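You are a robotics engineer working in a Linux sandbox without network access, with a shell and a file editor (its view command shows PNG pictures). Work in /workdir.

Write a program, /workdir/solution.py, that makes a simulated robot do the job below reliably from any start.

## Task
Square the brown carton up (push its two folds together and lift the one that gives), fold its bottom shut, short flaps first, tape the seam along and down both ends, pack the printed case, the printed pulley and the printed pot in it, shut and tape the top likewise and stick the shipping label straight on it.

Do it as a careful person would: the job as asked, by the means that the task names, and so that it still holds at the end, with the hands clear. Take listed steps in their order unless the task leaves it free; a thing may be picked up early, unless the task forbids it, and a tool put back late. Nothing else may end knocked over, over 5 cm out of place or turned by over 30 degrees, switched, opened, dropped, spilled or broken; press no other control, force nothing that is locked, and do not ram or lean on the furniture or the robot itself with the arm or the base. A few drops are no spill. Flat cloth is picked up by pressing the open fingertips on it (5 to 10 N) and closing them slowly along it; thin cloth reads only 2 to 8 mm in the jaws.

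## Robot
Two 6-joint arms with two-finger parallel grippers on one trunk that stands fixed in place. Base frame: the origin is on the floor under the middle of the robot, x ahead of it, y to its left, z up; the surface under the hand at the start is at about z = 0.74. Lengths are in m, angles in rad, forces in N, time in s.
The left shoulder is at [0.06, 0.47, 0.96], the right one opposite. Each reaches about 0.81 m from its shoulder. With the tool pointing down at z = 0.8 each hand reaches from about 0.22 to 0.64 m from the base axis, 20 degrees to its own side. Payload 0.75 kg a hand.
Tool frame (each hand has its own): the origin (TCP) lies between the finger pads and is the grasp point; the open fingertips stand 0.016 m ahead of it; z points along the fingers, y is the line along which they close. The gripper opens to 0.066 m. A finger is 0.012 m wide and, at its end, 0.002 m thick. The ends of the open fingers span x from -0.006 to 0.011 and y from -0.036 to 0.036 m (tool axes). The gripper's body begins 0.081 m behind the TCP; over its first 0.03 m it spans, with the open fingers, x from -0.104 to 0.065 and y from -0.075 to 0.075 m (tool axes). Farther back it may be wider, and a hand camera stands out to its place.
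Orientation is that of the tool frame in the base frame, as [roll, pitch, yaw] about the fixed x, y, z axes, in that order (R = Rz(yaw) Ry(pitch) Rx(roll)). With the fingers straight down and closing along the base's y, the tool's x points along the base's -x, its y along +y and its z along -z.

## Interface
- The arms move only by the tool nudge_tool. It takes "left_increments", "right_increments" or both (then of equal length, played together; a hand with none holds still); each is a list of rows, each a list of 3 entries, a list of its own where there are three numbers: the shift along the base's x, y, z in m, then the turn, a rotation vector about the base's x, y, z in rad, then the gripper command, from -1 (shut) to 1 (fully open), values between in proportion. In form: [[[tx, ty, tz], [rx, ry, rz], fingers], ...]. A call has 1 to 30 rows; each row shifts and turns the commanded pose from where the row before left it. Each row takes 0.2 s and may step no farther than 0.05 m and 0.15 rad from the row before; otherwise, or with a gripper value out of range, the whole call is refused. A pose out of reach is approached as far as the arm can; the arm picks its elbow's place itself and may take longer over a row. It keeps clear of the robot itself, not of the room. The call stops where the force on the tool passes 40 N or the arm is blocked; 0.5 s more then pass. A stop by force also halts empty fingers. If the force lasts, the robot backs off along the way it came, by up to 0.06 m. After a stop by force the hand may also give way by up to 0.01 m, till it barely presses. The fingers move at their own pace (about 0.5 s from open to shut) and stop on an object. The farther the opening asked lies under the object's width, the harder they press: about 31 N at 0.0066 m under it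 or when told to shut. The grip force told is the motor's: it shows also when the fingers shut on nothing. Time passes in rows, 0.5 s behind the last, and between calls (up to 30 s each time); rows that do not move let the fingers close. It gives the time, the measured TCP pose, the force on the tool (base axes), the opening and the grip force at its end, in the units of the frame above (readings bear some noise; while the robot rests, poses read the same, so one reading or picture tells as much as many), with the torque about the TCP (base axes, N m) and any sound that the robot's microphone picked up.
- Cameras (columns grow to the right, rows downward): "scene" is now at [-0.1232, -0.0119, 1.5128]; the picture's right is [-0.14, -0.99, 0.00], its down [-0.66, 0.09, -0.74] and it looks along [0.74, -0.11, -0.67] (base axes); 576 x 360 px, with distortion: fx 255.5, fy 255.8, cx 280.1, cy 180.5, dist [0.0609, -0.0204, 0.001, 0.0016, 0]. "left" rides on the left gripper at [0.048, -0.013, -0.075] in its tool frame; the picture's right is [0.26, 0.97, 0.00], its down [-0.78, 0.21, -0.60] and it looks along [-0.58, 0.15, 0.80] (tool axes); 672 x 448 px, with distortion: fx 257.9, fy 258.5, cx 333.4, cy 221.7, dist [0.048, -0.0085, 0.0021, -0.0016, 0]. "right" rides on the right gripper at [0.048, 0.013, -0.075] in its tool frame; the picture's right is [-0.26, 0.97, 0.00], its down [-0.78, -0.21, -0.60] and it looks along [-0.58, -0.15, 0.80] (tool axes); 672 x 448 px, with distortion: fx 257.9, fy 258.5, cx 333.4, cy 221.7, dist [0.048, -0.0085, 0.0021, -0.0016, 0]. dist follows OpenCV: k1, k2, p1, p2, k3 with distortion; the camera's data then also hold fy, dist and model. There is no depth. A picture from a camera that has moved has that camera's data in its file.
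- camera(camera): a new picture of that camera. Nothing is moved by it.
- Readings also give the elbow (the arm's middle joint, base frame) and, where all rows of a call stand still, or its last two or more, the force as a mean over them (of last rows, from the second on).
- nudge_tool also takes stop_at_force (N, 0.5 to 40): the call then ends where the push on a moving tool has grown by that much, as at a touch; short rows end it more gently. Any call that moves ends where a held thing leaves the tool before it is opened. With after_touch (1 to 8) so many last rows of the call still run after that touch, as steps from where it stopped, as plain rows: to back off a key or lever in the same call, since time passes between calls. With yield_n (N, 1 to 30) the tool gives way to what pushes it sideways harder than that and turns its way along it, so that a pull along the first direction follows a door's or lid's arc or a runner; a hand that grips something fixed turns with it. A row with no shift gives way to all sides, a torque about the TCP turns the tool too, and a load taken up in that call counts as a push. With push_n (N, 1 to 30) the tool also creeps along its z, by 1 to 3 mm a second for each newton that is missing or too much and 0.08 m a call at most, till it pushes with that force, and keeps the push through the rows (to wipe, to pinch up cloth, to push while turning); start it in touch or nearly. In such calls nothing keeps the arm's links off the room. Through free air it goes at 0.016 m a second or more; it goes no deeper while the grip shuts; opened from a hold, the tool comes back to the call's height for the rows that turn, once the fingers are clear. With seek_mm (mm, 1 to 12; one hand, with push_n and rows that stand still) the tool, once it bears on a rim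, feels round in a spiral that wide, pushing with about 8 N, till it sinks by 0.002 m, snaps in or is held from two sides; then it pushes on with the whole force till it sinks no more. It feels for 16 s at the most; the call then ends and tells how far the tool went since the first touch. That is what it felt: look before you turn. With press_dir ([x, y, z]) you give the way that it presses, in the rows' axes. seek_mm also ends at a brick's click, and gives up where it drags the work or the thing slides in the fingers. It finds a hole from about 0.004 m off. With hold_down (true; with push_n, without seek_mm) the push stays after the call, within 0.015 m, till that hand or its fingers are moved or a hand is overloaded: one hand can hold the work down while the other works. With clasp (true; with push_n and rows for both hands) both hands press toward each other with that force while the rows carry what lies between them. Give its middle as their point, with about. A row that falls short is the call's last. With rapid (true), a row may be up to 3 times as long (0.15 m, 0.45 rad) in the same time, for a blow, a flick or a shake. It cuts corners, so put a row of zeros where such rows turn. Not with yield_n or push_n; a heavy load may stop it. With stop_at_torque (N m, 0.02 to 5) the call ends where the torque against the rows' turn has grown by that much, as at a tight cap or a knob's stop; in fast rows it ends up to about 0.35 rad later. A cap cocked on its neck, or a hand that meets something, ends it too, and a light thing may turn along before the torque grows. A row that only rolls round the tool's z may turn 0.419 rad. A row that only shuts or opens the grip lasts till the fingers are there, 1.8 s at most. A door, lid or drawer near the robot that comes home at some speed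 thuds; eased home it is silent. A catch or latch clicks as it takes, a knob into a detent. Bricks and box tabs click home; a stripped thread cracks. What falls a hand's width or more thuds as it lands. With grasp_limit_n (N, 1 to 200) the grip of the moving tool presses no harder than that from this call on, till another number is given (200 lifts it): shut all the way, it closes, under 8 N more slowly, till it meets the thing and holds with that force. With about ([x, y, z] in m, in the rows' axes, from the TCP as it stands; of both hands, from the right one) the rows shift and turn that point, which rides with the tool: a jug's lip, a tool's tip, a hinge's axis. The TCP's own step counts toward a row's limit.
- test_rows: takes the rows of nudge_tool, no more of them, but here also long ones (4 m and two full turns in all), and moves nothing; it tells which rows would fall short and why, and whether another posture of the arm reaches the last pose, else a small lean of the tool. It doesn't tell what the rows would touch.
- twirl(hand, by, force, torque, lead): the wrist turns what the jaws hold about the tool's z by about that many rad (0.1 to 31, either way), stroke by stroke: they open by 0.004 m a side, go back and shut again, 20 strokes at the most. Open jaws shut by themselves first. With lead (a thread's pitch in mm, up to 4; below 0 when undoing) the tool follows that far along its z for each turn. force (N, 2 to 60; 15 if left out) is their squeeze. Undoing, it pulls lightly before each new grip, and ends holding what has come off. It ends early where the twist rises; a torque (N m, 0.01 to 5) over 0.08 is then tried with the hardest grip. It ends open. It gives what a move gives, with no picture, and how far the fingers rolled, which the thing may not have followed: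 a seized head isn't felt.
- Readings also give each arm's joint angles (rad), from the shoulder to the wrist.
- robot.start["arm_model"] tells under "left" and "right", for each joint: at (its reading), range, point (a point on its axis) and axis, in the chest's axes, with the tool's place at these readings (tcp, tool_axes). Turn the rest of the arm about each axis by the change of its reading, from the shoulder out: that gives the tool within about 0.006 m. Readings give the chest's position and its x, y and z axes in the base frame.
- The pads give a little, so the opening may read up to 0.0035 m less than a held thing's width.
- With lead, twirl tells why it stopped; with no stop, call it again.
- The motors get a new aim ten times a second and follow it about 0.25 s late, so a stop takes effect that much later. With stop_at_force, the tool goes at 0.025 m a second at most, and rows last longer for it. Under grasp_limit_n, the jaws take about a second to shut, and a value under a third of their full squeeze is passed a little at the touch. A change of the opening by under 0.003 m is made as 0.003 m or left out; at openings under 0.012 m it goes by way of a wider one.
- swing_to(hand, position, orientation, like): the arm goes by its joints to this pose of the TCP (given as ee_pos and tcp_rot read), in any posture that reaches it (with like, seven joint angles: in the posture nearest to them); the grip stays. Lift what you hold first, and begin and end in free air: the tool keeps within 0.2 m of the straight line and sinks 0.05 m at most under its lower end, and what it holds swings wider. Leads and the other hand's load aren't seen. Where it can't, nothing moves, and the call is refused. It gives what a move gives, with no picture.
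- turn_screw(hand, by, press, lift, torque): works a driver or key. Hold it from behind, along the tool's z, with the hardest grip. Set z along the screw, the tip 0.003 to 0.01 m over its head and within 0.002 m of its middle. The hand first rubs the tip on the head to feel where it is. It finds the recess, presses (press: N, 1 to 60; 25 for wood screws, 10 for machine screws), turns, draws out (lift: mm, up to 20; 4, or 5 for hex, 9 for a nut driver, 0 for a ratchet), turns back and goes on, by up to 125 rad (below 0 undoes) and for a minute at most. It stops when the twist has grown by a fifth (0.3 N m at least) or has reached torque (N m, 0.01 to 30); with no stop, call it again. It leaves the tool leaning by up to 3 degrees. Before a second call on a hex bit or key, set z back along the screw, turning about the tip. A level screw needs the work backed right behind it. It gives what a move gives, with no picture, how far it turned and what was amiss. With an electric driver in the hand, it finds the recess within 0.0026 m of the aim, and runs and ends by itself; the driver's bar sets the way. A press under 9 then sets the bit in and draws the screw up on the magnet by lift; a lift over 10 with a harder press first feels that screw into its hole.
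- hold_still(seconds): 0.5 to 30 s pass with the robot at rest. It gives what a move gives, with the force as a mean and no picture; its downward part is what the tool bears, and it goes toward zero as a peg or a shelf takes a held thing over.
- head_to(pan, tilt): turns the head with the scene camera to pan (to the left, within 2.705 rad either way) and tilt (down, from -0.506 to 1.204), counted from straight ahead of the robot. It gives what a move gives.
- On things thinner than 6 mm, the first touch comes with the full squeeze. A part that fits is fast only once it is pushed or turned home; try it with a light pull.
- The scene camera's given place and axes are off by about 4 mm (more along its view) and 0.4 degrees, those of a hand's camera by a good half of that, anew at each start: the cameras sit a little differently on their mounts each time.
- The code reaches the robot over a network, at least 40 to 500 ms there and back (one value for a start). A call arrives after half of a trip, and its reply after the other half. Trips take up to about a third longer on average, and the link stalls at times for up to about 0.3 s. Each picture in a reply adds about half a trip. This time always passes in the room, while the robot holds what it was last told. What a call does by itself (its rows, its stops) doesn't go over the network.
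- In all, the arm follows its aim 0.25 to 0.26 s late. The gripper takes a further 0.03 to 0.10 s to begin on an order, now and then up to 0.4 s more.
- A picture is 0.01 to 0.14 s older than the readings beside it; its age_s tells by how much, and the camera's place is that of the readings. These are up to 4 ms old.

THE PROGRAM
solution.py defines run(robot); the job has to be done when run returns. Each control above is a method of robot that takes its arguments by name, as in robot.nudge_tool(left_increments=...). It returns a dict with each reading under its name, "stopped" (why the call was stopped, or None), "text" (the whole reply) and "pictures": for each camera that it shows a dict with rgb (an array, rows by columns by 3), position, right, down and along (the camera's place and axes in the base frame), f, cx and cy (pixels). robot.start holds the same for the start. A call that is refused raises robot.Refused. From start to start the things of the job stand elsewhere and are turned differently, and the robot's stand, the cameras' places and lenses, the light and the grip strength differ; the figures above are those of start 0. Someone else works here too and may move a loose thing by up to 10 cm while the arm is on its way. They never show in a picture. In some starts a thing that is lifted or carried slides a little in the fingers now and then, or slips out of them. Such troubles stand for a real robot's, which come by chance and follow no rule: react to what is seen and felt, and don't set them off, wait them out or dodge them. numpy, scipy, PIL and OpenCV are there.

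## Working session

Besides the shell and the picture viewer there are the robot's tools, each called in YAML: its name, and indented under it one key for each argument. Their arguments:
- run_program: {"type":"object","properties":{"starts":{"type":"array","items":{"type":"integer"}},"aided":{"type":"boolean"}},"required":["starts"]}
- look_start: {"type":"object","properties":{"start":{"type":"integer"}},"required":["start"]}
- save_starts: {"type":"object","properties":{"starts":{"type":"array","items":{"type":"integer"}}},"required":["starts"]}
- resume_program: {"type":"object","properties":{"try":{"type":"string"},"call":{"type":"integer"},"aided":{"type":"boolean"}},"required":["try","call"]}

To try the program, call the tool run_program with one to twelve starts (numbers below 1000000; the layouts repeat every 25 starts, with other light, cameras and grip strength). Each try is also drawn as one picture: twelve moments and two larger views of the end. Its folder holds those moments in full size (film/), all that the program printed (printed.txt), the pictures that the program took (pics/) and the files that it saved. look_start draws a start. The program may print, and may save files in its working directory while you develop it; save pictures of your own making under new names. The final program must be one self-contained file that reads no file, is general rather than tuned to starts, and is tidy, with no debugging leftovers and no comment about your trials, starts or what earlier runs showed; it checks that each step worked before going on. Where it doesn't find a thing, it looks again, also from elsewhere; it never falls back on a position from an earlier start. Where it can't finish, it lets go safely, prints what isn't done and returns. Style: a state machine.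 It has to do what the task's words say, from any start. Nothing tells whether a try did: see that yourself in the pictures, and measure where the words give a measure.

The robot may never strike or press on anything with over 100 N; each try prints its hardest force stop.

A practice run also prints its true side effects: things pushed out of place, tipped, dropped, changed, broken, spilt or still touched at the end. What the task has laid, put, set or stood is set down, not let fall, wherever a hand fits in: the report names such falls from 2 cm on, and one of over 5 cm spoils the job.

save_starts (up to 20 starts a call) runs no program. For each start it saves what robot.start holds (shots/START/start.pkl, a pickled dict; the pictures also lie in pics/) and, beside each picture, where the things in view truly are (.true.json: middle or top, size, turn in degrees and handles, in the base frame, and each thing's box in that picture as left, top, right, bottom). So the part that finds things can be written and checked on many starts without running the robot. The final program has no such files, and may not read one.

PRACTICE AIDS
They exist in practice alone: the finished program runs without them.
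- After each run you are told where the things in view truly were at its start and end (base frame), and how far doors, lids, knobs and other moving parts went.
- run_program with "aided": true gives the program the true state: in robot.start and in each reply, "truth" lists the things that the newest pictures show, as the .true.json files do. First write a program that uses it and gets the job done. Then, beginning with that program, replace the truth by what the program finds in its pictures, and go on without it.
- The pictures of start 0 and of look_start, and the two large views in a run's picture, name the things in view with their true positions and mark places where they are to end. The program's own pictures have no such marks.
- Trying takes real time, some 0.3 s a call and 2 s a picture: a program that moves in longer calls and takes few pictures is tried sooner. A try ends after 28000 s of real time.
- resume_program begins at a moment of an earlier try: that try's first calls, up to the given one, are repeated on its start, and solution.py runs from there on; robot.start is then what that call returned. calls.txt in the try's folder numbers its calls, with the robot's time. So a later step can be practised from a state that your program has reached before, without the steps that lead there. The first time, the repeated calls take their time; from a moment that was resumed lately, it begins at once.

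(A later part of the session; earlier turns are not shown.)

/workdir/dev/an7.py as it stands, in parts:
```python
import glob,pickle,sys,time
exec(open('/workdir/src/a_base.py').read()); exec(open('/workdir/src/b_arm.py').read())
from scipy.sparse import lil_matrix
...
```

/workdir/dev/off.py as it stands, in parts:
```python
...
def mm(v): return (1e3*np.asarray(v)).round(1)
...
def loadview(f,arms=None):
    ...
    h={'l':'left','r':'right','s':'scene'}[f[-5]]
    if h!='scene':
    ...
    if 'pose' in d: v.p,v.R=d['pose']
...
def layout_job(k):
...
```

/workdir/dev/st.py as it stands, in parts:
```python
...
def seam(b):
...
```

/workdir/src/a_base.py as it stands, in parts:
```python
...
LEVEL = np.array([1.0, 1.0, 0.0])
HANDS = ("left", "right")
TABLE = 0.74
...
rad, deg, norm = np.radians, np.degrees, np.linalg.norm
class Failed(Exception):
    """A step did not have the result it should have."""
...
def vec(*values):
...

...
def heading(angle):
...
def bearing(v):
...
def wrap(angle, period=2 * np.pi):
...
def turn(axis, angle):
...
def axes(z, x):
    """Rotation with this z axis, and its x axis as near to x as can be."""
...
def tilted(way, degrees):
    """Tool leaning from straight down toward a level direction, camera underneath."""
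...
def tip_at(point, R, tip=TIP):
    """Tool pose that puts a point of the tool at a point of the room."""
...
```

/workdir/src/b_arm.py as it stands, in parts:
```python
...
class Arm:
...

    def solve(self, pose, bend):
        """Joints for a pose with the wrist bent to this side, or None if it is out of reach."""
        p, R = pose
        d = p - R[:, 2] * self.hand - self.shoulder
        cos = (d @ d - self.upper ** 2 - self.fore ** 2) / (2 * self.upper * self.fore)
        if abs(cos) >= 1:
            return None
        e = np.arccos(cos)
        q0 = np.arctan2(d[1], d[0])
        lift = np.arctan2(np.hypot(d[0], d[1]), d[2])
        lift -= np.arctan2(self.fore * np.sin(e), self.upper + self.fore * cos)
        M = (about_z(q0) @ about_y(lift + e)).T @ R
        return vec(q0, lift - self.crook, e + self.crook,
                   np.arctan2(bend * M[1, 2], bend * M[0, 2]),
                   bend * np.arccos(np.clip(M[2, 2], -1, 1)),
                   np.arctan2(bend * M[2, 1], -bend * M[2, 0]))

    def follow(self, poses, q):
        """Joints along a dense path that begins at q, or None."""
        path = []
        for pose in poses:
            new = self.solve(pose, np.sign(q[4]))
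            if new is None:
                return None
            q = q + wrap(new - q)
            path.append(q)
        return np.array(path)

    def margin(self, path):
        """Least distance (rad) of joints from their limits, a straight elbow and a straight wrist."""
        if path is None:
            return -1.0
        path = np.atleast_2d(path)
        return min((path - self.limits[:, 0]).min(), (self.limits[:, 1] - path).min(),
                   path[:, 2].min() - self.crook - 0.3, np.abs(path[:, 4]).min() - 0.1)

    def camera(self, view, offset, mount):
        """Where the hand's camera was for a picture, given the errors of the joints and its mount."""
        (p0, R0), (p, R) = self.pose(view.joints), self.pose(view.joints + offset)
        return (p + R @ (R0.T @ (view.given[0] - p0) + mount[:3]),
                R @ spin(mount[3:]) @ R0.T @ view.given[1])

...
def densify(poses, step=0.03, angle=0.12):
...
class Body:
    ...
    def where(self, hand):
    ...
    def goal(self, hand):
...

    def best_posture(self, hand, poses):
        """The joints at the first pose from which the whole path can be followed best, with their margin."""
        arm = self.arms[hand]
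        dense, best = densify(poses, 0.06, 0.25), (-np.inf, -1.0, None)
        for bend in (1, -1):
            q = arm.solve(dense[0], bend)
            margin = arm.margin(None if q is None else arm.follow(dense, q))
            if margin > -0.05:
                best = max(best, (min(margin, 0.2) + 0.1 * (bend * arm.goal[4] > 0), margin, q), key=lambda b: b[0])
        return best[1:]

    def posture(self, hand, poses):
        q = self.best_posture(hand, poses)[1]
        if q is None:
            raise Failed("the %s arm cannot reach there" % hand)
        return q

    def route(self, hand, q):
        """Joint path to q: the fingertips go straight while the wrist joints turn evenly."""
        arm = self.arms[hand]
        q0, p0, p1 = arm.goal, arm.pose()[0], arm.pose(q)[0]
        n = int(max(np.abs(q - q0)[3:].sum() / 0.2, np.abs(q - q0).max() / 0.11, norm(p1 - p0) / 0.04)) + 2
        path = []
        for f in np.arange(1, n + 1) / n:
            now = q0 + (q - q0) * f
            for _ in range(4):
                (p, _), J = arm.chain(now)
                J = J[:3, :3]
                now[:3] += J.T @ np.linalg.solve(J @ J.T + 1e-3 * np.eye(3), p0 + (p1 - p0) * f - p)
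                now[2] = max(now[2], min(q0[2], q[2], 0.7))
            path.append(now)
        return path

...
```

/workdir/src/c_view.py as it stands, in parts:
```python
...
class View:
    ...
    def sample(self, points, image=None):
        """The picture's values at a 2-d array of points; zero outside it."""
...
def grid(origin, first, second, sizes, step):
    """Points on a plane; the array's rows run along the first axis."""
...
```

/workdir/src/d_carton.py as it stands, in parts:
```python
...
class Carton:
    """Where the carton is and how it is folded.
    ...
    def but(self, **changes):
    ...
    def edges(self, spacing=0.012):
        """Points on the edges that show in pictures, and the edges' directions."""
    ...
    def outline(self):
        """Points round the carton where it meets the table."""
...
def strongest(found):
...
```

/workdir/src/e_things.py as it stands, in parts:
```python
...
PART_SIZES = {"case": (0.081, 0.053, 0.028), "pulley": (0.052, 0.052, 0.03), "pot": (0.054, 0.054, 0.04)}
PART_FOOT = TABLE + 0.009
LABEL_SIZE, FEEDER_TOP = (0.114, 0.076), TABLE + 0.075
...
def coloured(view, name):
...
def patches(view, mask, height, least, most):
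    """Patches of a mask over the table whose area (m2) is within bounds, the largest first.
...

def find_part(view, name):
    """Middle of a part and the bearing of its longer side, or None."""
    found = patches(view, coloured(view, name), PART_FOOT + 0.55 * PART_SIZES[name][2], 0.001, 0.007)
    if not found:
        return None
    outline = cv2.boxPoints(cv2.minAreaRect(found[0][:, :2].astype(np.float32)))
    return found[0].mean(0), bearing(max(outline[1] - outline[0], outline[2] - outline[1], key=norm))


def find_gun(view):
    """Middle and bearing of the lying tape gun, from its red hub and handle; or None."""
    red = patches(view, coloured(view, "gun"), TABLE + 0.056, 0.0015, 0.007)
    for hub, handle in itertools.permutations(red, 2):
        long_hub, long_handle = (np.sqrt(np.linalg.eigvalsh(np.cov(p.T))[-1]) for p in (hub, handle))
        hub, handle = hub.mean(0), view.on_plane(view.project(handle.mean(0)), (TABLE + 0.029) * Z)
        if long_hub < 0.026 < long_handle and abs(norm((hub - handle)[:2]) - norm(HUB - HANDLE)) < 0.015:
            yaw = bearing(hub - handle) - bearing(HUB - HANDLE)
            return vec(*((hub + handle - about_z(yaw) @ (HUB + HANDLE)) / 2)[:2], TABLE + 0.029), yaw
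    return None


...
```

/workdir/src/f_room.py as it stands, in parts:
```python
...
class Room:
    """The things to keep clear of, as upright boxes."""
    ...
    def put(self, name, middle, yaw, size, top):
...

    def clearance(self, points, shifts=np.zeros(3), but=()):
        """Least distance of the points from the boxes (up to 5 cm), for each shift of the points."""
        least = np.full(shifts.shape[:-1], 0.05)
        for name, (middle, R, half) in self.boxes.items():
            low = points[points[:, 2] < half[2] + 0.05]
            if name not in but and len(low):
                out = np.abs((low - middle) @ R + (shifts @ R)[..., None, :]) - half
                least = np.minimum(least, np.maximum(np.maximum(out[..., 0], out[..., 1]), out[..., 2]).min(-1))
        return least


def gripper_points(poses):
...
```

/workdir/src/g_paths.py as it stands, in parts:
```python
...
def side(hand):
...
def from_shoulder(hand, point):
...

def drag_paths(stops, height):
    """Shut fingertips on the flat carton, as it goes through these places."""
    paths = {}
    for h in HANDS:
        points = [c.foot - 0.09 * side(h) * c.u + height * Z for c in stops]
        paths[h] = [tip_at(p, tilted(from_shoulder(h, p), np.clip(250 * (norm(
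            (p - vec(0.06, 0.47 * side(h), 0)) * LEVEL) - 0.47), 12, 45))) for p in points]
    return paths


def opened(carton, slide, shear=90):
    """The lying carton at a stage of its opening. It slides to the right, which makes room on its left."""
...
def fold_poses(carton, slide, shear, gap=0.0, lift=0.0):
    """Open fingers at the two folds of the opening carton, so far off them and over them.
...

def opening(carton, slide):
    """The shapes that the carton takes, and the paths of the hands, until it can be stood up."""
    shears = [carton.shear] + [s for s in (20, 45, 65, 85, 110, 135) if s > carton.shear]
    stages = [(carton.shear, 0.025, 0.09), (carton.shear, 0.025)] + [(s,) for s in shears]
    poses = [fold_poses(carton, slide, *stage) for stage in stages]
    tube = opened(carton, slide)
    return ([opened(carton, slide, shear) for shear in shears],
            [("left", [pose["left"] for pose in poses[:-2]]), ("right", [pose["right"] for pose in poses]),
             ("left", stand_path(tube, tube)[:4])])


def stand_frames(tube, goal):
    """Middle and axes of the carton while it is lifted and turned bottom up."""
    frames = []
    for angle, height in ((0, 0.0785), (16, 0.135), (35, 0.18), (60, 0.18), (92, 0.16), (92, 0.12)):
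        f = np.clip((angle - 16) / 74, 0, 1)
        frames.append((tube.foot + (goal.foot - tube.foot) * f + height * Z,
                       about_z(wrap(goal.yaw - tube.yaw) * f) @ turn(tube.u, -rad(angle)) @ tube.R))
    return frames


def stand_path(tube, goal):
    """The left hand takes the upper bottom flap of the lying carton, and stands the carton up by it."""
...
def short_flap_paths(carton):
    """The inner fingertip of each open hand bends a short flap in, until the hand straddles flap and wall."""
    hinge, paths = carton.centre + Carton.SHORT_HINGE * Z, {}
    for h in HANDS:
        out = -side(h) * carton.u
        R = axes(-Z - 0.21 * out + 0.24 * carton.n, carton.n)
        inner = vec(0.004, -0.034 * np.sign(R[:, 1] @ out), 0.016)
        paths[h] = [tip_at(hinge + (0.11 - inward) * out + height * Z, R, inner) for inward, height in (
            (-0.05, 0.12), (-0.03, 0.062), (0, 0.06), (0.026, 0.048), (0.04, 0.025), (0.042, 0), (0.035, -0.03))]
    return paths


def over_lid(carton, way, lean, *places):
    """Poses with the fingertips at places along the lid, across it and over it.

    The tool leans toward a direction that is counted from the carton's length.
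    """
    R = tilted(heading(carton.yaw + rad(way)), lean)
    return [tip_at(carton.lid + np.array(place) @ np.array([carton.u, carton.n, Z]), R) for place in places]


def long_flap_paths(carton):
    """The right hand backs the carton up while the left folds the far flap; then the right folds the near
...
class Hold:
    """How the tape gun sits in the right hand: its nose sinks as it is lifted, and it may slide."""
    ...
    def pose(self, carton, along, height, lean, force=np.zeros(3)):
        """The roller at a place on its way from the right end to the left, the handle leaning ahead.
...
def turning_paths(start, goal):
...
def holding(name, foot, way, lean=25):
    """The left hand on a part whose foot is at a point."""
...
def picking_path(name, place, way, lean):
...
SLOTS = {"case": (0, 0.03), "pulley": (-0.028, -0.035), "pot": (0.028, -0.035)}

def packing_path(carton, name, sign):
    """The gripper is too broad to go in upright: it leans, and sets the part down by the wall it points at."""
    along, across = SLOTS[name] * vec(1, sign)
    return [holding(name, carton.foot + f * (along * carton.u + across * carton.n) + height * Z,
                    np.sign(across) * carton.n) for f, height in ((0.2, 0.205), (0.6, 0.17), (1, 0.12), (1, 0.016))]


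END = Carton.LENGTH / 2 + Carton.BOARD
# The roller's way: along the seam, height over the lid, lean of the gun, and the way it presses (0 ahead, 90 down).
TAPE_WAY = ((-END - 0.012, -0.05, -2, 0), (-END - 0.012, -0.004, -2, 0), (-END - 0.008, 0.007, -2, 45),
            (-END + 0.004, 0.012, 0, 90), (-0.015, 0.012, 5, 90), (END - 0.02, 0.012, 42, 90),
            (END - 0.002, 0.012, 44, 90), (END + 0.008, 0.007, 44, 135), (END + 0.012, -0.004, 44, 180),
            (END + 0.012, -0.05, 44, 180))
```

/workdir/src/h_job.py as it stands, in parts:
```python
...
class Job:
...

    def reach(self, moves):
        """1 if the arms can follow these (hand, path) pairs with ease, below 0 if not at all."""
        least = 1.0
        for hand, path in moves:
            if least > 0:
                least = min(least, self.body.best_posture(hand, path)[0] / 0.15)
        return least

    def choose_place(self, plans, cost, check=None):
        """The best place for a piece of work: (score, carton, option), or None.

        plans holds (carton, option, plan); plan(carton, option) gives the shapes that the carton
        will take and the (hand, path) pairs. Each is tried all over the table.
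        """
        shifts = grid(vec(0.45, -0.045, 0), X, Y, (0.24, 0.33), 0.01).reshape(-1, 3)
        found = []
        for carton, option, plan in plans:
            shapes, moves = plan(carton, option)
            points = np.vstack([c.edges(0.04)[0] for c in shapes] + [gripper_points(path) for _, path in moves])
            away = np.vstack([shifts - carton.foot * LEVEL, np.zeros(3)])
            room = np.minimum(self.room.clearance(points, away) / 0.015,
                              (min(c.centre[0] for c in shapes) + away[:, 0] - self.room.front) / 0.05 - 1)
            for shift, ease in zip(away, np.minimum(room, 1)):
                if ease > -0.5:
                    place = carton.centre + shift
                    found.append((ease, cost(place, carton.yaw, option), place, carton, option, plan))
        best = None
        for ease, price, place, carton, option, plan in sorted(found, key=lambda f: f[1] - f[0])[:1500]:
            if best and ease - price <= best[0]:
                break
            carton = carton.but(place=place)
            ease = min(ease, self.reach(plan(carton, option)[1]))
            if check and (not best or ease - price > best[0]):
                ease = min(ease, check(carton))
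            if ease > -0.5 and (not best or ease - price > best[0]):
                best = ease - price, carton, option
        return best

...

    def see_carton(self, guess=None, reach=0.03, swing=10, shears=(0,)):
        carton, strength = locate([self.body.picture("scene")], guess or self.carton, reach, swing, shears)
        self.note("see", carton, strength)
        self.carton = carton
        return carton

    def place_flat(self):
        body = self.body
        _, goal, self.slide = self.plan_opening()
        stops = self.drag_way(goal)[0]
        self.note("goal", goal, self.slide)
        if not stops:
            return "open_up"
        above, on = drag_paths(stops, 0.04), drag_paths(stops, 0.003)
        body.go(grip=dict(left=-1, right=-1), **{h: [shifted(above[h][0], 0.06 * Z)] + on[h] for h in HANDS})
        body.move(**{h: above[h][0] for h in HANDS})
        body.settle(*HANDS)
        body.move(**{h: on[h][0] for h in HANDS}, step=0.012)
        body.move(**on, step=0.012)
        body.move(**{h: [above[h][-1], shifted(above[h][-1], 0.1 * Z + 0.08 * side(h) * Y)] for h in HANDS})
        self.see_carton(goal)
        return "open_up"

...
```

```bash
cd /workdir; python3 - <<'E'
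s=open('src/g_paths.py').read()
a=s.index('def packing_path('); b=s.index('END = Carton.LENGTH')
s=s[:a]+'''def packing_path(carton, name, sign):
    """The gripper is too broad to go in upright: it leans, and sets the part down by the wall it points at."""
    along, across = SLOTS[name] * vec(1, sign)
    path = []
    for f, height, roll in ((0.2, 0.21, 16), (0.6, 0.17, 10), (1, 0.11, 0), (1, 0.017, 0)):
        p, R = holding(name, carton.foot + f * (along * carton.u + across * carton.n) + height * Z,
                       np.sign(across) * carton.n)
        path.append((p, turn(carton.n, -rad(roll)) @ R))
    return path


def towing_paths(stops):
    """The left hand pinches the left short flap of the standing carton, as that goes through these places."""
    return {"left": [tip_at(c.centre - 0.112 * c.u + (Carton.SHORT_HINGE + Carton.FLAP - 0.024) * Z,
                            tilted(-c.n, 10)) for c in stops]}


def beside_path(carton):
    """The left hand makes way for the tape gun, and holds the lid down next to the seam."""
    return (over_lid(carton, 0, 35, (-0.08, 0.002, 0.03), (-0.11, 0.05, 0.07), (-0.09, 0.12, 0.07))
            + over_lid(carton, -50, 50, (-0.01, 0.09, 0.04), (-0.01, 0.055, 0.025), (-0.01, 0.055, 0)))


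'''+s[b:]
s+='''

# ---------------------------------------------------------------- plans
# A plan gives the points of the room that a piece of work takes up, and its (hand, path) pairs.

def shape(*cartons):
    return np.vstack([carton.edges(0.04)[0] for carton in cartons])


def opening(carton, slide):
    shears = [carton.shear] + [s for s in (20, 45, 65, 85, 110, 135) if s > carton.shear]
    stages = [(carton.shear, 0.025, 0.09), (carton.shear, 0.025)] + [(s,) for s in shears]
    poses = [fold_poses(carton, slide, *stage) for stage in stages]
    tube = opened(carton, slide)
    return (shape(*(opened(carton, slide, shear) for shear in shears)),
            [("left", [pose["left"] for pose in poses[:-2]]), ("right", [pose["right"] for pose in poses]),
             ("left", stand_path(tube, tube)[:4])])


def closing(carton, _):
    roller = carton.lid + np.array([(a, b, -0.068) for a in (-0.16, 0.14, 0.17) for b in (-0.035, 0.035)]) @ (
        np.array([carton.u, carton.n, Z]))
    moves = [("right", [Hold().pose(carton, *stage) for stage in TAPE_WAY]), ("left", beside_path(carton))]
    moves += list(short_flap_paths(carton).items()) + long_flap_paths(carton)
    return np.vstack([shape(carton), roller]), moves + (clasp(carton, _)[1] if carton.up < 0 else [])


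def clasp(carton, _):
    paths = turning_paths(carton, carton)
    return shape(carton), [(h, paths[h][:4] if carton.up < 0 else paths[h][-5:]) for h in HANDS]


def packing(carton, sign):
    return shape(carton), [("left", packing_path(carton, name, sign)) for name in SLOTS]
'''
a=s.index('def opening(carton, slide):'); b=s.index('def stand_frames(')
s=s[:a]+s[b:]
a=s.index("# The roller's way:"); b=s.index('\n\n# ---------------------------------------------------------------- plans')
s=s[:a]+'''# The roller's way: along the seam, height over the lid, and lean of the gun.
TAPE_WAY = ((-0.15, 0.05, 0), (-0.15, -0.045, -2), (-0.125, 0.02, -2), (-0.015, 0.02, 5), (0.09, 0.02, 47),
            (0.13, 0.02, 47), (0.14, -0.045, 47), (0.15, 0.09, 30))
'''+s[b:]
s=s.replace('''def drag_paths(stops, height):''','''def drag_paths(stops, height=0.012):''')
open('src/g_paths.py','w').write(s)

s=open('src/h_job.py').read()
a=s.index('    def choose_place('); b=s.index('    def see_carton(')
s=s[:a]+'''    def choose_place(self, plan, near, yaws, options=(None,), check=None):
        """The best place for a piece of work, as near to a given one as is easy: (carton, option, ease)."""
        places = grid(vec(0.44, -0.02, 0), X, Y, (0.24, 0.36), 0.01).reshape(-1, 3)
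        away, found = np.vstack([places - near.foot * LEVEL, np.zeros(3)]), []
        for yaw, (rank, option) in itertools.product([near.yaw, *rad(yaws)], enumerate(options)):
            carton = near.but(yaw=yaw)
            points, moves = plan(carton, option)
            edge = (points[:, 0].min() + np.ptp(points[:, 0]) / 4 + away[:, 0] - self.room.front) / 0.03
            points = np.vstack([points] + [gripper_points(path) for _, path in moves])
            room = np.minimum(np.minimum(self.room.clearance(points, away) / 0.015, edge), 1)
            way = norm(away, axis=1) + 0.15 * abs(wrap(yaw - near.yaw))
            price = 3 * way + 0.25 * (way > 0) + 0.03 * rank
            found += [(room[k], price[k], carton.centre + away[k], yaw, option) for k in np.flatnonzero(room > -0.5)]
        best, most = None, -np.inf
        for ease, price, place, yaw, option in sorted(found, key=lambda f: f[1] - f[0])[:3000]:
            if ease - price <= most:
                break
            carton = near.but(place=place, yaw=yaw)
            ease = min(ease, self.reach(plan(carton, option)[1], max(most + price, -0.5)))
            if check and ease - price > most:
                ease = min(ease, check(carton))
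            if ease > -0.5 and ease - price > most:
                best, most = (carton, option, ease), ease - price
        if not best:
            raise Failed("there is no place for the carton within reach")
        return best

    def drag_way(self, goal):
        """The places that the carton passes on its way to a goal, and the ease of that way."""
        now = self.carton
        if norm(goal.centre - now.centre) < 1e-6 and goal.yaw == now.yaw:
            return [], 1
        ways, paths = [], towing_paths if now.up else drag_paths
        for aside in (np.zeros(3), -0.03 * X, 0.04 * Y - 0.02 * X, 0.04 * Y, -0.03 * Y):
            stops = [now.but(place=now.centre + (goal.centre - now.centre) * f + aside * min(1, 4 * f, 4 - 4 * f),
                             yaw=now.yaw + wrap(goal.yaw - now.yaw) * f) for f in np.linspace(0, 1, 9)]
            ease = min(1, self.room.clearance(np.vstack([c.outline() for c in stops[1:]])) / 0.01 + 0.7)
            ways.append((stops, min(ease, self.reach(paths(stops).items())) if ease > 0 else ease))
            if ways[-1][1] >= 1:
                break
        return strongest(ways)

    def plan_opening(self):
        return self.choose_place(opening, self.carton, np.arange(-125, -80, 6), (0.1, 0.07, 0.13),
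                                 lambda flat: self.drag_way(flat)[1])

    def plan_closing(self, near):
        return self.choose_place(closing, near, np.arange(-45, -9, 5))

    def plan_packing(self, near):
        return self.choose_place(packing, near, np.arange(-65, 0, 10), (1, -1),
                                 lambda carton: min(self.pick_way(name, carton)[1] for name in self.parts) + 0.5)

    def pick_way(self, name, carton):
        """The best way for the left hand to lean at a part, as (direction, degrees), and its ease."""
        place, yaw = self.parts[name]
        if name != "case":
            yaw = bearing(from_shoulder("left", place))
        room = self.room.beside(carton)
        best = None, -np.inf
        for angle, lean in itertools.product((0, 180) if name == "case" else (0, 30, -30, 60, -60, 90, -90), (25, 35)):
            way, price = (heading(yaw + rad(angle)), lean), (lean - 25) / 25
            if 1 - price > best[1]:
                path = picking_path(name, place, *way)
                ease = min(room.clearance(gripper_points(path), but=(name, "board")) / 0.01,
                           self.reach([("left", path)]))
                best = strongest([best, (way, ease - price)])
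        return best

'''+s[b:]
s=s.replace('''    def reach(self, moves):
        """1 if the arms can follow these (hand, path) pairs with ease, below 0 if not at all."""
        least = 1.0
        for hand, path in moves:
            if least > 0:''','''    def reach(self, moves, floor=0.0):
        """1 if the arms can follow these (hand, path) pairs with ease, below 0 if not at all."""
        least = 1.0
        for hand, path in moves:
            if least > floor:''')
s=s.replace("_, goal, self.slide = self.plan_opening()","goal, self.slide, _ = self.plan_opening()")
open('src/h_job.py','w').write(s)
s=open('src/f_room.py').read()
s=s.replace('''    def clearance(''','''    def beside(self, carton):
        """This room with the standing carton in it."""
        room = Room()
        room.boxes = dict(self.boxes)
        room.put("carton", carton.centre, carton.yaw, (0.227, 0.157), carton.lid[2] + Carton.FLAP)
        return room

    def clearance(''')
open('src/f_room.py','w').write(s)
E
cat > /tmp/t14.py <<'E'
exec(open('/workdir/dev/off.py').read())
f=lambda r:'(%.2f %5.2f %3.0f) %s e%.2f'%(*r[0].centre[:2],deg(r[0].yaw),'' if r[1] is None else r[1],r[2])
for k in map(int,sys.argv[1:]):
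    j=layout_job(k); o=[]; t=time.time()
    def T(g):
        try: r=g(); o.append(f(r)); return r[0]
        except Failed as e: o.append('NONE'); return None
    T(lambda:j.plan_closing(Carton((0.38,-0.06),rad(-30),-1)))
    up=Carton((0.38,-0.06),rad(-30),1,90,((90,90),(0,0)))
    parts=dict(j.room.boxes)
    for n in SLOTS: del j.room.boxes[n]
    s3=T(lambda:j.plan_closing(up)) or up
    j.room.boxes=parts
    s2=T(lambda:j.plan_packing(s3)) or up
    T(lambda:j.choose_place(clasp,s2,np.arange(-40,11,5)))
    print(k,*o,'%.0fs'%(time.time()-t),['%.2f'%j.pick_way(n,s2)[1] for n in SLOTS],sep=' | ',flush=True)
E
export OMP_NUM_THREADS=1; (python3 /tmp/t14.py 0 2 4 6 8 10 12 14 16 18 20 22 24 > /tmp/a.txt 2>&1 &  python3 /tmp/t14.py 1 3 5 7 9 11 13 15 17 19 21 23 > /tmp/b.txt 2>&1; wait); sort -n /tmp/a.txt /tmp/b.txt
```

```text
0 | (0.37 -0.10 -30)  e0.59 | (0.40 -0.10 -30)  e0.91 | (0.34  0.00 -30) 1 e1.00 | (0.35  0.00 -25)  e1.00 | 39s | ['1.00', '1.00', '1.00']
1 | (0.38 -0.07 -35)  e0.28 | (0.40 -0.10 -30)  e0.87 | (0.40  0.03 -30) 1 e0.99 | (0.40  0.03 -30)  e1.00 | 43s | ['1.00', '1.00', '1.00']
2 | (0.38 -0.07 -35)  e0.15 | (0.41 -0.03 -45)  e0.94 | (0.40  0.03 -45) 1 e1.00 | (0.40  0.03 -30)  e1.00 | 34s | ['1.00', '1.00', '0.60']
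3 | (0.37 -0.10 -30)  e0.59 | (0.40 -0.10 -30)  e0.91 | (0.34  0.00 -30) 1 e1.00 | (0.35  0.00 -25)  e1.00 | 48s | ['1.00', '1.00', '1.00']
4 | (0.37 -0.10 -30)  e0.24 | (0.40 -0.10 -30)  e0.91 | (0.36  0.01 -30) 1 e1.00 | (0.34  0.01 -10)  e1.00 | 41s | ['1.00', '1.00', '0.82']
5 | (0.37 -0.10 -30)  e0.52 | (0.35 -0.06 -45)  e0.64 | (0.33 -0.02 -45) 1 e1.00 | (0.33 -0.02 -20)  e1.00 | 18s | ['1.00', '1.00', '1.00']
6 | (0.37 -0.10 -30)  e0.59 | (0.40 -0.10 -30)  e0.91 | (0.36  0.01 -30) 1 e1.00 | (0.36  0.01 -30)  e0.84 | 43s | ['1.00', '1.00', '1.00']
7 | (0.37 -0.10 -30)  e0.59 | (0.40 -0.10 -30)  e0.91 | (0.34  0.00 -30) 1 e1.00 | (0.35  0.00 -25)  e1.00 | 41s | ['1.00', '1.00', '1.00']
8 | (0.37 -0.10 -30)  e0.59 | (0.40 -0.10 -30)  e0.91 | (0.36  0.01 -30) 1 e1.00 | (0.38 -0.05 -30)  e0.98 | 38s | ['1.00', '1.00', '1.00']
9 | (0.37 -0.10 -30)  e0.59 | (0.40 -0.10 -30)  e0.91 | (0.36  0.01 -30) 1 e1.00 | (0.36  0.01 -30)  e0.73 | 55s | ['0.97', '1.00', '1.00']
10 | (0.38 -0.07 -35)  e0.42 | (0.40 -0.10 -30)  e0.91 | (0.40  0.03 -30) 1 e0.99 | (0.40  0.00 -30)  e1.00 | 44s | ['1.00', '1.00', '1.00']
11 | (0.37 -0.10 -30)  e0.59 | (0.40 -0.10 -30)  e0.91 | (0.34  0.00 -30) 1 e1.00 | (0.35  0.00 -25)  e1.00 | 36s | ['1.00', '1.00', '1.00']
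12 | (0.37 -0.10 -30)  e0.59 | (0.40 -0.10 -30)  e0.91 | (0.36  0.01 -30) 1 e1.00 | (0.36  0.01 -30)  e0.84 | 47s | ['1.00', '1.00', '1.00']
13 | (0.37 -0.10 -30)  e0.59 | (0.40 -0.10 -30)  e0.91 | (0.34  0.00 -30) 1 e1.00 | (0.35  0.00 -25)  e1.00 | 37s | ['1.00', '1.00', '1.00']
14 | (0.38 -0.07 -35)  e0.43 | (0.40 -0.10 -30)  e0.91 | (0.39  0.03 -30) 1 e1.00 | (0.39 -0.03 -25)  e1.00 | 52s | ['1.00', '1.00', '1.00']
15 | (0.39 -0.04 -40)  e-0.35 | (0.42 -0.04 -45)  e0.76 | NONE | (0.43 -0.06 -20)  e1.00 | 57s | ['-6.67', '1.00', '1.00']
16 | (0.37 -0.10 -30)  e0.59 | (0.40 -0.10 -30)  e0.91 | (0.34  0.00 -30) 1 e1.00 | (0.38 -0.03 -30)  e1.00 | 43s | ['1.00', '1.00', '1.00']
17 | (0.38 -0.07 -35)  e0.43 | (0.40 -0.10 -30)  e0.91 | (0.39  0.03 -30) 1 e1.00 | (0.39  0.03 -30)  e1.00 | 38s | ['1.00', '1.00', '1.00']
18 | (0.37 -0.10 -30)  e0.59 | (0.37 -0.08 -25)  e0.85 | (0.35  0.01 -25) 1 e1.00 | (0.35  0.01 -25)  e1.00 | 36s | ['1.00', '1.00', '1.00']
19 | (0.38 -0.07 -35)  e0.43 | (0.37 -0.08 -25)  e0.85 | (0.35  0.01 -25) 1 e1.00 | (0.35  0.01 -25)  e1.00 | 25s | ['1.00', '1.00', '1.00']
20 | (0.37 -0.10 -30)  e0.59 | (0.40 -0.10 -30)  e0.91 | NONE | (0.38 -0.06 -30)  e0.88 | 69s | ['-6.67', '1.00', '1.00']
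21 | (0.37 -0.10 -30)  e0.59 | (0.40 -0.10 -30)  e0.91 | (0.36  0.01 -30) 1 e1.00 | (0.36  0.01 -30)  e0.84 | 45s | ['1.00', '1.00', '1.00']
22 | (0.37 -0.10 -30)  e0.59 | (0.40 -0.10 -30)  e0.91 | (0.36  0.01 -30) 1 e1.00 | (0.36  0.01 -30)  e0.84 | 43s | ['1.00', '1.00', '1.00']
23 | (0.37 -0.10 -30)  e0.59 | (0.40 -0.10 -30)  e0.91 | (0.34  0.00 -30) 1 e1.00 | (0.35  0.00 -25)  e1.00 | 36s | ['1.00', '1.00', '1.00']
24 | (0.38 -0.07 -35)  e0.42 | (0.40 -0.10 -30)  e0.91 | (0.40  0.03 -30) 1 e0.99 | (0.38  0.01   0)  e0.97 | 39s | ['1.00', '1.00', '1.00']
```

```bash
cd /workdir; cat > /tmp/t13.py <<'E'
exec(open('/workdir/dev/off.py').read()); A=vec
j=layout_job(20); a=j.body.arms['left']; pl,yaw=j.parts['case']
for ang in (0,180):
  for lean in (25,35): print(ang,lean,*[a.solve(p,1) for p in picking_path('case',pl,heading(yaw+rad(ang)),lean)])
for pl,y in (((0.37,-0.10),-30),((0.38,-0.07),-35),((0.38,-0.07),-30),((0.37,-0.04),-25),((0.40,-0.07),-25),((0.42,-0.07),-25),((0.42,-0.07),-15),((0.42,-0.1),-20),((0.40,-0.04),-15)):
    c=Carton(pl,rad(y),-1); print(pl,y,*['%s%.2f'%(h[0],j.body.best_posture(h,p)[0]) for h,p in closing(c,None)[1]])
c=Carton((0.38,-0.07),rad(-30),-1)
for p in closing(c,None)[1][0][1]:
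    r=j.body.arms['right']; print(r.solve(p,1), norm(p[0]-p[1][:,2]*a.hand-r.shoulder))
E
OMP_NUM_THREADS=1 python3 /tmp/t13.py
```

```text
0 25 [-0.61 -0.2   2.19 -0.01  0.71  0.03] [-0.61  0.05  2.32 -0.02  0.34  0.04] [-0.61  0.23  2.3  -0.04  0.18  0.06] [-0.61  0.37  2.29 -0.15  0.05  0.17]
0 35 [-0.61 -0.27  2.33 -0.03  0.48  0.04] [-0.61  0.01  2.45 -0.17  0.07  0.19] [-0.61  0.22  2.42 -3.04  0.11  3.06] [-0.61  0.38  2.4  -3.1   0.25  3.11]
180 25 [-0.62  0.53  1.19  0.    1.86 -3.13] [-0.62  0.6   1.41  0.    1.56 -3.13] [-0.62  0.65  1.53  0.    1.4  -3.13] [-0.62  0.71  1.56  0.    1.3  -3.13]
180 35 [-0.62  0.67  1.01  0.01  2.07 -3.13] [-0.62  0.73  1.24  0.01  1.78 -3.13] [-0.62  0.77  1.36  0.01  1.63 -3.13] [-0.62  0.84  1.38  0.01  1.53 -3.13]
(0.37, -0.1) -30 r0.43 l0.38 l0.14 r0.09 r0.33 l0.45 r0.28 l0.64 l0.14 r0.48
(0.38, -0.07) -35 r0.47 l0.42 l0.52 r0.06 r0.30 l0.36 r0.26 l0.56 l0.07 r0.23
(0.38, -0.07) -30 r0.44 l0.37 l0.42 r-1.00 r0.33 l0.39 r0.29 l0.58 l0.17 r0.42
(0.37, -0.04) -25 r0.45 l0.30 l0.51 r-1.00 r0.35 l0.39 r0.33 l0.57 l0.31 r0.49
(0.4, -0.07) -25 r0.35 l0.35 l0.23 r-1.00 r0.40 l0.44 r0.37 l0.63 l0.20 r0.64
(0.42, -0.07) -25 r0.16 l0.38 l0.14 r-1.00 r0.43 l0.45 r0.40 l0.64 l0.14 r0.63
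(0.42, -0.07) -15 r-1.00 l0.21 l-1.00 r-1.00 r0.58 l0.53 r0.54 l0.52 l0.29 r0.59
(0.42, -0.1) -20 r0.00 l0.31 l-1.00 r-1.00 r0.53 l0.54 r0.48 l0.40 l0.17 r0.62
(0.4, -0.04) -15 r-1.00 l0.17 l0.26 r-1.00 r0.52 l0.49 r0.50 l0.68 l0.36 r0.60
[ 0.4   0.27  1.12  0.62  0.99 -0.79] 0.542078860886802
[ 0.38  0.29  1.42  0.82  0.79 -1.05] 0.4961605620498308
[ 0.43  0.22  1.29  0.68  0.89 -0.83] 0.5170944615240786
[ 0.77 -0.    1.58  0.28  0.63 -0.47] 0.4667633814085459
[ 1.62  0.2   1.58 -1.25  1.02  0.64] 0.4659401841051719
[ 1.7   0.28  1.47 -1.23  1.11  0.63] 0.4864763717526646
[ 1.72  0.36  1.58 -1.32  1.07  0.83] 0.46696444052054614
[ 1.58  0.16  1.23 -0.87  1.1   0.38] 0.5259702652576895
```

```bash
cd /workdir; python3 - <<'E'
s=open('src/b_arm.py').read()
a=s.index('    def solve(self, pose, bend):'); b=s.index('    def camera(self, view')
s=s[:a]+'''    def solve(self, pose, bend):
        """Joints for a pose, or an array of them, with the wrist bent to this side; NaN if out of reach."""
        p, R = pose
        x, y, z = np.moveaxis(p - R[..., 2] * self.hand - self.shoulder, -1, 0)
        cos = (x * x + y * y + z * z - self.upper ** 2 - self.fore ** 2) / (2 * self.upper * self.fore)
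        elbow = np.arccos(np.where(np.abs(cos) < 1, cos, np.nan))
        pan = np.arctan2(y, x)
        lift = np.arctan2(np.hypot(x, y), z) - np.arctan2(self.fore * np.sin(elbow), self.upper + self.fore * cos)
        c0, s0, c, s = (f(a)[..., None] for a in (pan, lift + elbow) for f in (np.cos, np.sin))
        ahead, aside = c0 * R[..., 0, :] + s0 * R[..., 1, :], c0 * R[..., 1, :] - s0 * R[..., 0, :]
        under, along = c * ahead - s * R[..., 2, :], s * ahead + c * R[..., 2, :]
        return np.stack([pan, lift - self.crook, elbow + self.crook,
                         np.arctan2(bend * aside[..., 2], bend * under[..., 2]),
                         bend * np.arccos(np.clip(along[..., 2], -1, 1)),
                         np.arctan2(bend * along[..., 1], -bend * along[..., 0])], -1)

    def follow(self, poses, q):
        """Joints along a dense path that begins at q."""
        path = self.solve(tuple(map(np.array, zip(*poses))), np.sign(q[4]))
        return np.unwrap(np.vstack([q, path]), axis=0)[1:]

    def margin(self, path):
        """Least distance (rad) of joints from their limits, a straight elbow and a straight wrist."""
        least = np.minimum(np.minimum(path - self.limits[:, 0], self.limits[:, 1] - path).min(-1),
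                           np.minimum(path[..., 2] - self.crook - 0.3, np.abs(path[..., 4]) - 0.1))
        return np.nan_to_num(least, nan=-1.0).min(0)

    def margins(self, poses, shifts=np.zeros((1, 3))):
        """The margins along a path for the two bends of the wrist, for each shift of the path."""
        p, R = map(np.array, zip(*densify(poses, 0.05, 0.2)))
        return np.array([self.margin(np.unwrap(self.solve((p[:, None] + shifts, R[:, None]), bend), axis=0))
                         for bend in (1, -1)])

'''+s[b:]
a=s.index('    def best_posture('); b=s.index('    def route(')
s=s[:a]+'''    def posture(self, hand, poses):
        """The joints at the first pose from which the whole path can be followed best."""
        arm = self.arms[hand]
        margin, bend = max(zip(arm.margins(poses)[:, 0], (1, -1)),
                           key=lambda m: min(m[0], 0.2) + 0.1 * (m[1] * arm.goal[4] > 0 and m[0] > 0))
        if margin < -0.05:
            raise Failed("the %s arm cannot reach there" % hand)
        return arm.solve(poses[0], bend)

'''+s[b:]
open('src/b_arm.py','w').write(s)

s=open('src/h_job.py').read()
a=s.index('    def reach('); b=s.index('    def drag_way(')
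s=s[:a]+'''    def reach(self, moves, shifts=np.zeros((1, 3))):
        """1 where the arms can follow these (hand, path) pairs with ease, below 0 where not at all."""
        ease = np.ones(len(shifts))
        for hand, path in moves:
            left = ease > -0.3
            ease[left] = np.minimum(ease[left], self.body.arms[hand].margins(path, shifts[left]).max(0) / 0.2)
        return ease

    def choose_place(self, plan, near, yaws, options=(None,), check=lambda carton: 1):
        """The best place for a piece of work, as near to a given one as is easy: (carton, option, ease)."""
        places = grid(vec(0.44, -0.02, 0), X, Y, (0.24, 0.36), 0.01).reshape(-1, 3)
        found = []
        for yaw, (rank, option) in itertools.product([near.yaw, *rad(yaws)], enumerate(options)):
            carton = near.but(yaw=yaw)
            points, moves = plan(carton, option)
            away = np.vstack([places - near.foot * LEVEL, np.zeros(3)])
            on_table = (points[:, 0].min() + np.ptp(points[:, 0]) / 4 + away[:, 0] - self.room.front) / 0.03
            ease = np.minimum(self.reach(moves, away), on_table)
            away, ease = away[ease > -0.25], ease[ease > -0.25]
            points = np.vstack([points] + [gripper_points(path) for _, path in moves])
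            ease = np.minimum(ease, self.room.clearance(points, away) / 0.015)
            way = norm(away, axis=1) + 0.15 * abs(wrap(yaw - near.yaw))
            price = 3 * way + 0.25 * (way > 0) + 0.03 * rank
            found += [(ease[k], price[k], carton.centre + away[k], yaw, option) for k in np.flatnonzero(ease > -0.4)]
        best, most = None, -np.inf
        for ease, price, place, yaw, option in sorted(found, key=lambda f: f[1] - f[0])[:400]:
            if ease - price > most:
                carton = near.but(place=place, yaw=yaw)
                ease = min(ease, check(carton))
                if ease > -0.4 and ease - price > most:
                    best, most = (carton, option, ease), ease - price
        if not best:
            raise Failed("there is no place for the carton within reach")
        return best

'''+s[b:]
s=s.replace("self.reach(paths(stops).items()))","*self.reach(paths(stops).items()))").replace('self.reach([("left", path)]))','*self.reach([("left", path)]))')
s=s.replace("(25, 35)):\n            way, price = (heading(yaw + rad(angle)), lean), (lean - 25) / 25","(25, 15, 35)):\n            way, price = (heading(yaw + rad(angle)), lean), abs(lean - 25) / 30")
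open('src/h_job.py','w').write(s)

s=open('src/g_paths.py').read()
a=s.index('    hinge, paths = carton.centre + Carton.SHORT_HINGE'); b=s.index('def over_lid(')
s=s[:a]+'''    hinge, paths = carton.centre + Carton.SHORT_HINGE * Z, {h: [] for h in HANDS}
    for h, (inward, height) in itertools.product(HANDS, (
            (-0.035, 0.1), (-0.025, 0.062), (0, 0.06), (0.026, 0.048), (0.04, 0.025), (0.042, 0), (0.035, -0.03))):
        out, late = -side(h) * carton.u, np.interp(inward, (-0.025, 0.026), (0, 1))
        lean = -0.21 * out + 0.1 * carton.n if h == "left" else -0.21 * late * out + (0.45 - 0.21 * late) * carton.n
        R = axes(lean - Z, carton.n)
        inner = vec(0.004, -0.034 * np.sign(R[:, 1] @ out), 0.016)
        paths[h].append(tip_at(hinge + (0.11 - inward) * out + height * Z, R, inner))
    return paths


'''+s[b:]
open('src/g_paths.py','w').write(s)
E
cat > /tmp/t13.py <<'E'
exec(open('/workdir/dev/off.py').read()); A=vec
j=layout_job(20); a=j.body.arms['left']
for pl,y in (((0.37,-0.10),-30),((0.38,-0.07),-35),((0.38,-0.07),-30),((0.37,-0.04),-25),((0.40,-0.07),-25),((0.42,-0.07),-25),((0.42,-0.07),-15),((0.42,-0.1),-20),((0.40,-0.04),-15),((0.43,-0.04),-30)):
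    c=Carton(pl,rad(y),-1); print(pl,y,*['%s%.2f'%(h[0],j.body.arms[h].margins(p).max()) for h,p in closing(c,None)[1]])
E
export OMP_NUM_THREADS=1; python3 /tmp/t13.py; (python3 /tmp/t14.py 0 2 4 6 8 10 12 14 16 18 20 22 24 > /tmp/a.txt 2>&1 &  python3 /tmp/t14.py 1 3 5 7 9 11 13 15 17 19 21 23 > /tmp/b.txt 2>&1; wait); sort -n /tmp/a.txt /tmp/b.txt
```

```text
(0.37, -0.1) -30 r0.43 l0.37 l0.35 r0.47 r0.33 l0.45 r0.28 l0.64 l0.14 r0.47
(0.38, -0.07) -35 r0.47 l0.43 l0.62 r0.34 r0.30 l0.36 r0.26 l0.56 l0.07 r0.36
(0.38, -0.07) -30 r0.44 l0.36 l0.56 r0.41 r0.33 l0.39 r0.29 l0.58 l0.17 r0.42
(0.37, -0.04) -25 r0.45 l0.29 l0.66 r0.39 r0.35 l0.39 r0.33 l0.57 l0.31 r0.49
(0.4, -0.07) -25 r0.35 l0.34 l0.42 r0.31 r0.40 l0.44 r0.37 l0.63 l0.20 r0.64
(0.42, -0.07) -25 r0.16 l0.37 l0.35 r0.09 r0.43 l0.45 r0.40 l0.64 l0.14 r0.63
(0.42, -0.07) -15 r-1.00 l0.21 l0.08 r-1.00 r0.58 l0.53 r0.54 l0.52 l0.29 r0.59
(0.42, -0.1) -20 r0.00 l0.31 l-1.00 r0.03 r0.53 l0.54 r0.48 l0.40 l0.17 r0.62
(0.4, -0.04) -15 r-1.00 l0.17 l0.47 r-1.00 r0.52 l0.49 r0.50 l0.68 l0.36 r0.60
(0.43, -0.04) -30 r0.17 l0.43 l0.61 r-0.12 r0.36 l0.36 r0.36 l0.57 l0.06 r0.48
0 | (0.38 -0.06 -30)  e0.94 | (0.45 -0.07 -30)  e1.00 | (0.38  0.03 -30) 1 e1.00 | (0.38  0.03 -30)  e1.00 | 2s | ['1.00', '1.00', '1.00']
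1 | (0.40 -0.03 -30)  e0.87 | (0.45 -0.07 -30)  e1.00 | (0.41  0.05 -30) 1 e1.00 | (0.41  0.05 -30)  e0.94 | 2s | ['1.00', '1.00', '1.00']
2 | (0.41 -0.07 -25)  e0.85 | (0.45 -0.07 -30)  e1.00 | (0.41  0.05 -30) 1 e1.00 | (0.41  0.05 -30)  e0.94 | 2s | ['1.00', '1.00', '0.64']
3 | (0.38 -0.06 -30)  e0.94 | (0.45 -0.07 -30)  e1.00 | (0.38  0.03 -30) 1 e1.00 | (0.38  0.00 -30)  e1.00 | 2s | ['1.00', '1.00', '1.00']
4 | (0.38 -0.09 -30)  e0.67 | (0.45 -0.07 -30)  e1.00 | (0.35  0.02 -30) 1 e1.00 | (0.34  0.01 -10)  e1.00 | 2s | ['1.00', '1.00', '0.67']
5 | (0.38 -0.06 -30)  e0.81 | (0.35 -0.06 -45)  e0.49 | (0.33 -0.01 -45) 1 e1.00 | (0.33 -0.01 -20)  e1.00 | 2s | ['1.00', '1.00', '1.00']
6 | (0.38 -0.06 -30)  e0.94 | (0.43 -0.07 -30)  e0.84 | (0.38  0.03 -30) 1 e1.00 | (0.38  0.03 -30)  e1.00 | 2s | ['1.00', '1.00', '1.00']
7 | (0.38 -0.06 -30)  e0.94 | (0.45 -0.07 -30)  e1.00 | (0.38  0.03 -30) 1 e1.00 | (0.38  0.03 -30)  e1.00 | 2s | ['1.00', '1.00', '1.00']
8 | (0.38 -0.06 -30)  e0.87 | (0.45 -0.07 -30)  e1.00 | (0.36  0.02 -30) 1 e1.00 | (0.35 -0.06 -20)  e1.00 | 2s | ['0.83', '1.00', '1.00']
9 | (0.38 -0.06 -30)  e0.94 | (0.45 -0.07 -30)  e1.00 | (0.38  0.03 -30) 1 e1.00 | (0.38  0.03 -30)  e1.00 | 2s | ['0.73', '1.00', '1.00']
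10 | (0.40 -0.06 -25)  e0.95 | (0.45 -0.07 -30)  e1.00 | (0.41  0.05 -30) 1 e1.00 | (0.40 -0.01 -25)  e1.00 | 2s | ['1.00', '1.00', '1.00']
11 | (0.38 -0.06 -30)  e0.94 | (0.45 -0.07 -30)  e1.00 | (0.38  0.03 -30) 1 e1.00 | (0.38  0.03 -30)  e1.00 | 2s | ['1.00', '1.00', '1.00']
12 | (0.38 -0.06 -30)  e0.94 | (0.45 -0.07 -30)  e1.00 | (0.38  0.03 -30) 1 e1.00 | (0.38  0.03 -30)  e0.76 | 2s | ['0.76', '1.00', '1.00']
13 | (0.38 -0.06 -30)  e0.93 | (0.44 -0.07 -30)  e0.93 | (0.38  0.03 -30) 1 e1.00 | (0.38  0.01 -30)  e1.00 | 2s | ['1.00', '1.00', '1.00']
14 | (0.40 -0.06 -25)  e1.00 | (0.45 -0.07 -30)  e1.00 | (0.39  0.04 -30) 1 e1.00 | (0.39 -0.03 -25)  e1.00 | 2s | ['1.00', '1.00', '1.00']
15 | (0.42 -0.05 -30)  e0.38 | (0.45 -0.07 -30)  e1.00 | NONE | (0.43 -0.06 -15)  e1.00 | 6s | ['-5.00', '1.00', '1.00']
16 | (0.38 -0.06 -30)  e0.94 | (0.45 -0.07 -30)  e1.00 | (0.38  0.03 -30) 1 e1.00 | (0.41 -0.01 -25)  e0.96 | 2s | ['1.00', '1.00', '1.00']
17 | (0.40 -0.06 -25)  e1.00 | (0.45 -0.07 -30)  e1.00 | (0.39  0.04 -30) 1 e1.00 | (0.39  0.04 -30)  e1.00 | 1s | ['1.00', '1.00', '1.00']
18 | (0.38 -0.06 -30)  e0.94 | (0.41 -0.07 -25)  e0.77 | (0.37  0.03 -25) 1 e1.00 | (0.37  0.03 -25)  e1.00 | 2s | ['1.00', '1.00', '1.00']
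19 | (0.38 -0.06 -30)  e0.94 | (0.44 -0.07 -30)  e0.93 | (0.38  0.03 -30) 1 e1.00 | (0.38  0.03 -30)  e1.00 | 2s | ['1.00', '1.00', '1.00']
20 | (0.38 -0.06 -30)  e0.94 | (0.45 -0.07 -30)  e1.00 | (0.38  0.03 -30) 1 e1.00 | (0.38  0.03 -30)  e1.00 | 2s | ['0.67', '1.00', '1.00']
21 | (0.38 -0.06 -30)  e0.94 | (0.42 -0.06 -25)  e0.83 | (0.37  0.03 -25) 1 e1.00 | (0.37  0.03 -25)  e1.00 | 2s | ['1.00', '1.00', '1.00']
22 | (0.38 -0.06 -30)  e0.94 | (0.45 -0.07 -30)  e1.00 | (0.38  0.03 -30) 1 e1.00 | (0.38  0.03 -30)  e1.00 | 2s | ['1.00', '1.00', '1.00']
23 | (0.38 -0.06 -30)  e0.94 | (0.42 -0.09 -30)  e0.86 | (0.36  0.02 -30) 1 e1.00 | (0.36  0.02 -30)  e0.84 | 2s | ['1.00', '1.00', '1.00']
24 | (0.40 -0.03 -30)  e0.87 | (0.45 -0.07 -30)  e1.00 | (0.40  0.04 -35) 1 e1.00 | (0.38  0.01   0)  e0.97 | 1s | ['1.00', '1.00', '1.00']
```

```bash
cd /workdir; python3 - <<'E'
s=open('src/e_things.py').read()
a=s.index('def find_part('); b=s.index('def find_gun(')
s=s[:a]+'''def find_part(view, name):
    """Middle of a part on the board and the bearing of its longer side, or None."""
    mask = cv2.morphologyEx(coloured(view, name).astype(np.float32), cv2.MORPH_CLOSE, np.ones((3, 3)))
    low, high = PART_FOOT + vec(*PART_GIRTH[name])
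    for blob in patches(view, mask > 0, (low + high) / 2, 0.001, 0.008):
        points = grid(blob.mean(0) * LEVEL, X, Y, (0.13, 0.13), 0.001)
        plan = points[np.minimum(view.sample(points + low * Z, mask), view.sample(points + high * Z, mask)) > 0.5]
        if len(plan) > 600:
            return plan.mean(0), bearing(np.linalg.eigh(np.cov(plan.T))[1][:, -1])
    return None


'''+s[b:]
s=s.replace('PART_FOOT = TABLE + 0.009','PART_GIRTH = {"case": (0.001, 0.027), "pulley": (0.001, 0.019), "pot": (0.012, 0.036)}    # heights of full width\nPART_FOOT = TABLE + 0.009')
open('src/e_things.py','w').write(s)
E
cat > /tmp/t15.py <<'E'
exec(open('/workdir/dev/off.py').read())
fs=['runs/087_start20/225_l.pkl','runs/087_start20/227_l.pkl','runs/087_start20/228_s.pkl']+[sorted(glob.glob(d+'/*_s.pkl'))[0] for d in sorted(glob.glob('runs/06*')) if glob.glob(d+'/*_s.pkl')]
for f in fs:
    h,v=loadview(f); o=[]
    for n in PART_SIZES:
        r=find_part(v,n); t=v.T.get('printed '+n)
        o.append(None if r is None or t is None else f"{mm(r[0]-t['centre'])[:2]}"+(f" {deg(wrap(r[1]-rad(t['yaw']),np.pi)):.0f}" if n=='case' else ''))
    print(f,*o)
E
OMP_NUM_THREADS=1 python3 /tmp/t15.py
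```

```text
runs/087_start20/225_l.pkl [  2.5 -10.6] -9 [14.4 -9.5] [11.8 -1.3]
runs/087_start20/227_l.pkl [ 1.9 -4. ] -8 [ 9.  -4.9] [13.4 -1.7]
runs/087_start20/228_s.pkl [12.4 -1.3] 0 [11.6 -3.3] None
runs/060_start1/029_s.pkl [5.5 7.4] -2 [4.3 6.4] [4.3 5.6]
runs/060_start11/029_s.pkl [-0.1  7. ] 1 [-1.5  6.5] [0.6 7.6]
runs/060_start17/029_s.pkl [1.7 9.9] 3 [-1.5  8.7] [-0.7  8. ]
runs/060_start20/029_s.pkl [-4.5  2.1] 2 [-5.5  2.3] [-4.7  2.7]
runs/060_start9/029_s.pkl [ 1.5 -2.7] 1 [-0.1 -4.7] [ 1.1 -6.6]
runs/062_start1/037_s.pkl [0.3 3. ] -2 [1.5 2.4] None
runs/063_start1/037_s.pkl [0.3 3. ] -2 [-1.   2.6] None
runs/064_start1/029_s.pkl [5.1 7.1] -3 [4.2 6.1] [4.2 5.7]
runs/064_start9/029_s.pkl [ 1.9 -3.1] 1 [-0.1 -4.7] [ 1.1 -6.6]
runs/065_start1/171_s.pkl [-2.1  4.8] 2 None None
runs/066_start1/029_s.pkl [5.2 7.4] -4 [4.7 5.9] [4.2 5.5]
runs/066_start20/029_s.pkl [-4.5  2.1] 2 [-5.4  2.6] [-5.2  2.6]
runs/066_start9/029_s.pkl [ 1.7 -2.9] 1 [ 0.2 -4.7] [ 1.1 -6.6]
runs/067_start1/029_s.pkl [5.5 7.4] -2 [4.3 6.4] [4.5 6. ]
runs/067_start11/029_s.pkl [-0.1  7. ] 1 [-1.6  6.8] [0.6 7.6]
runs/067_start20/029_s.pkl [-4.7  2. ] 2 [-5.   2.9] [-5.6  2.9]
runs/067_start9/029_s.pkl [ 1.5 -3. ] 2 [ 0.2 -4.7] [ 1.1 -6.6]
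runs/068_start20/059_s.pkl [10.8 -1.3] 1 [11.8 -2.1] [12.2 -2.6]
runs/069_start11/064_s.pkl [11.3  4.1] 1 [10.2  2.4] [12.3  3.6]
```

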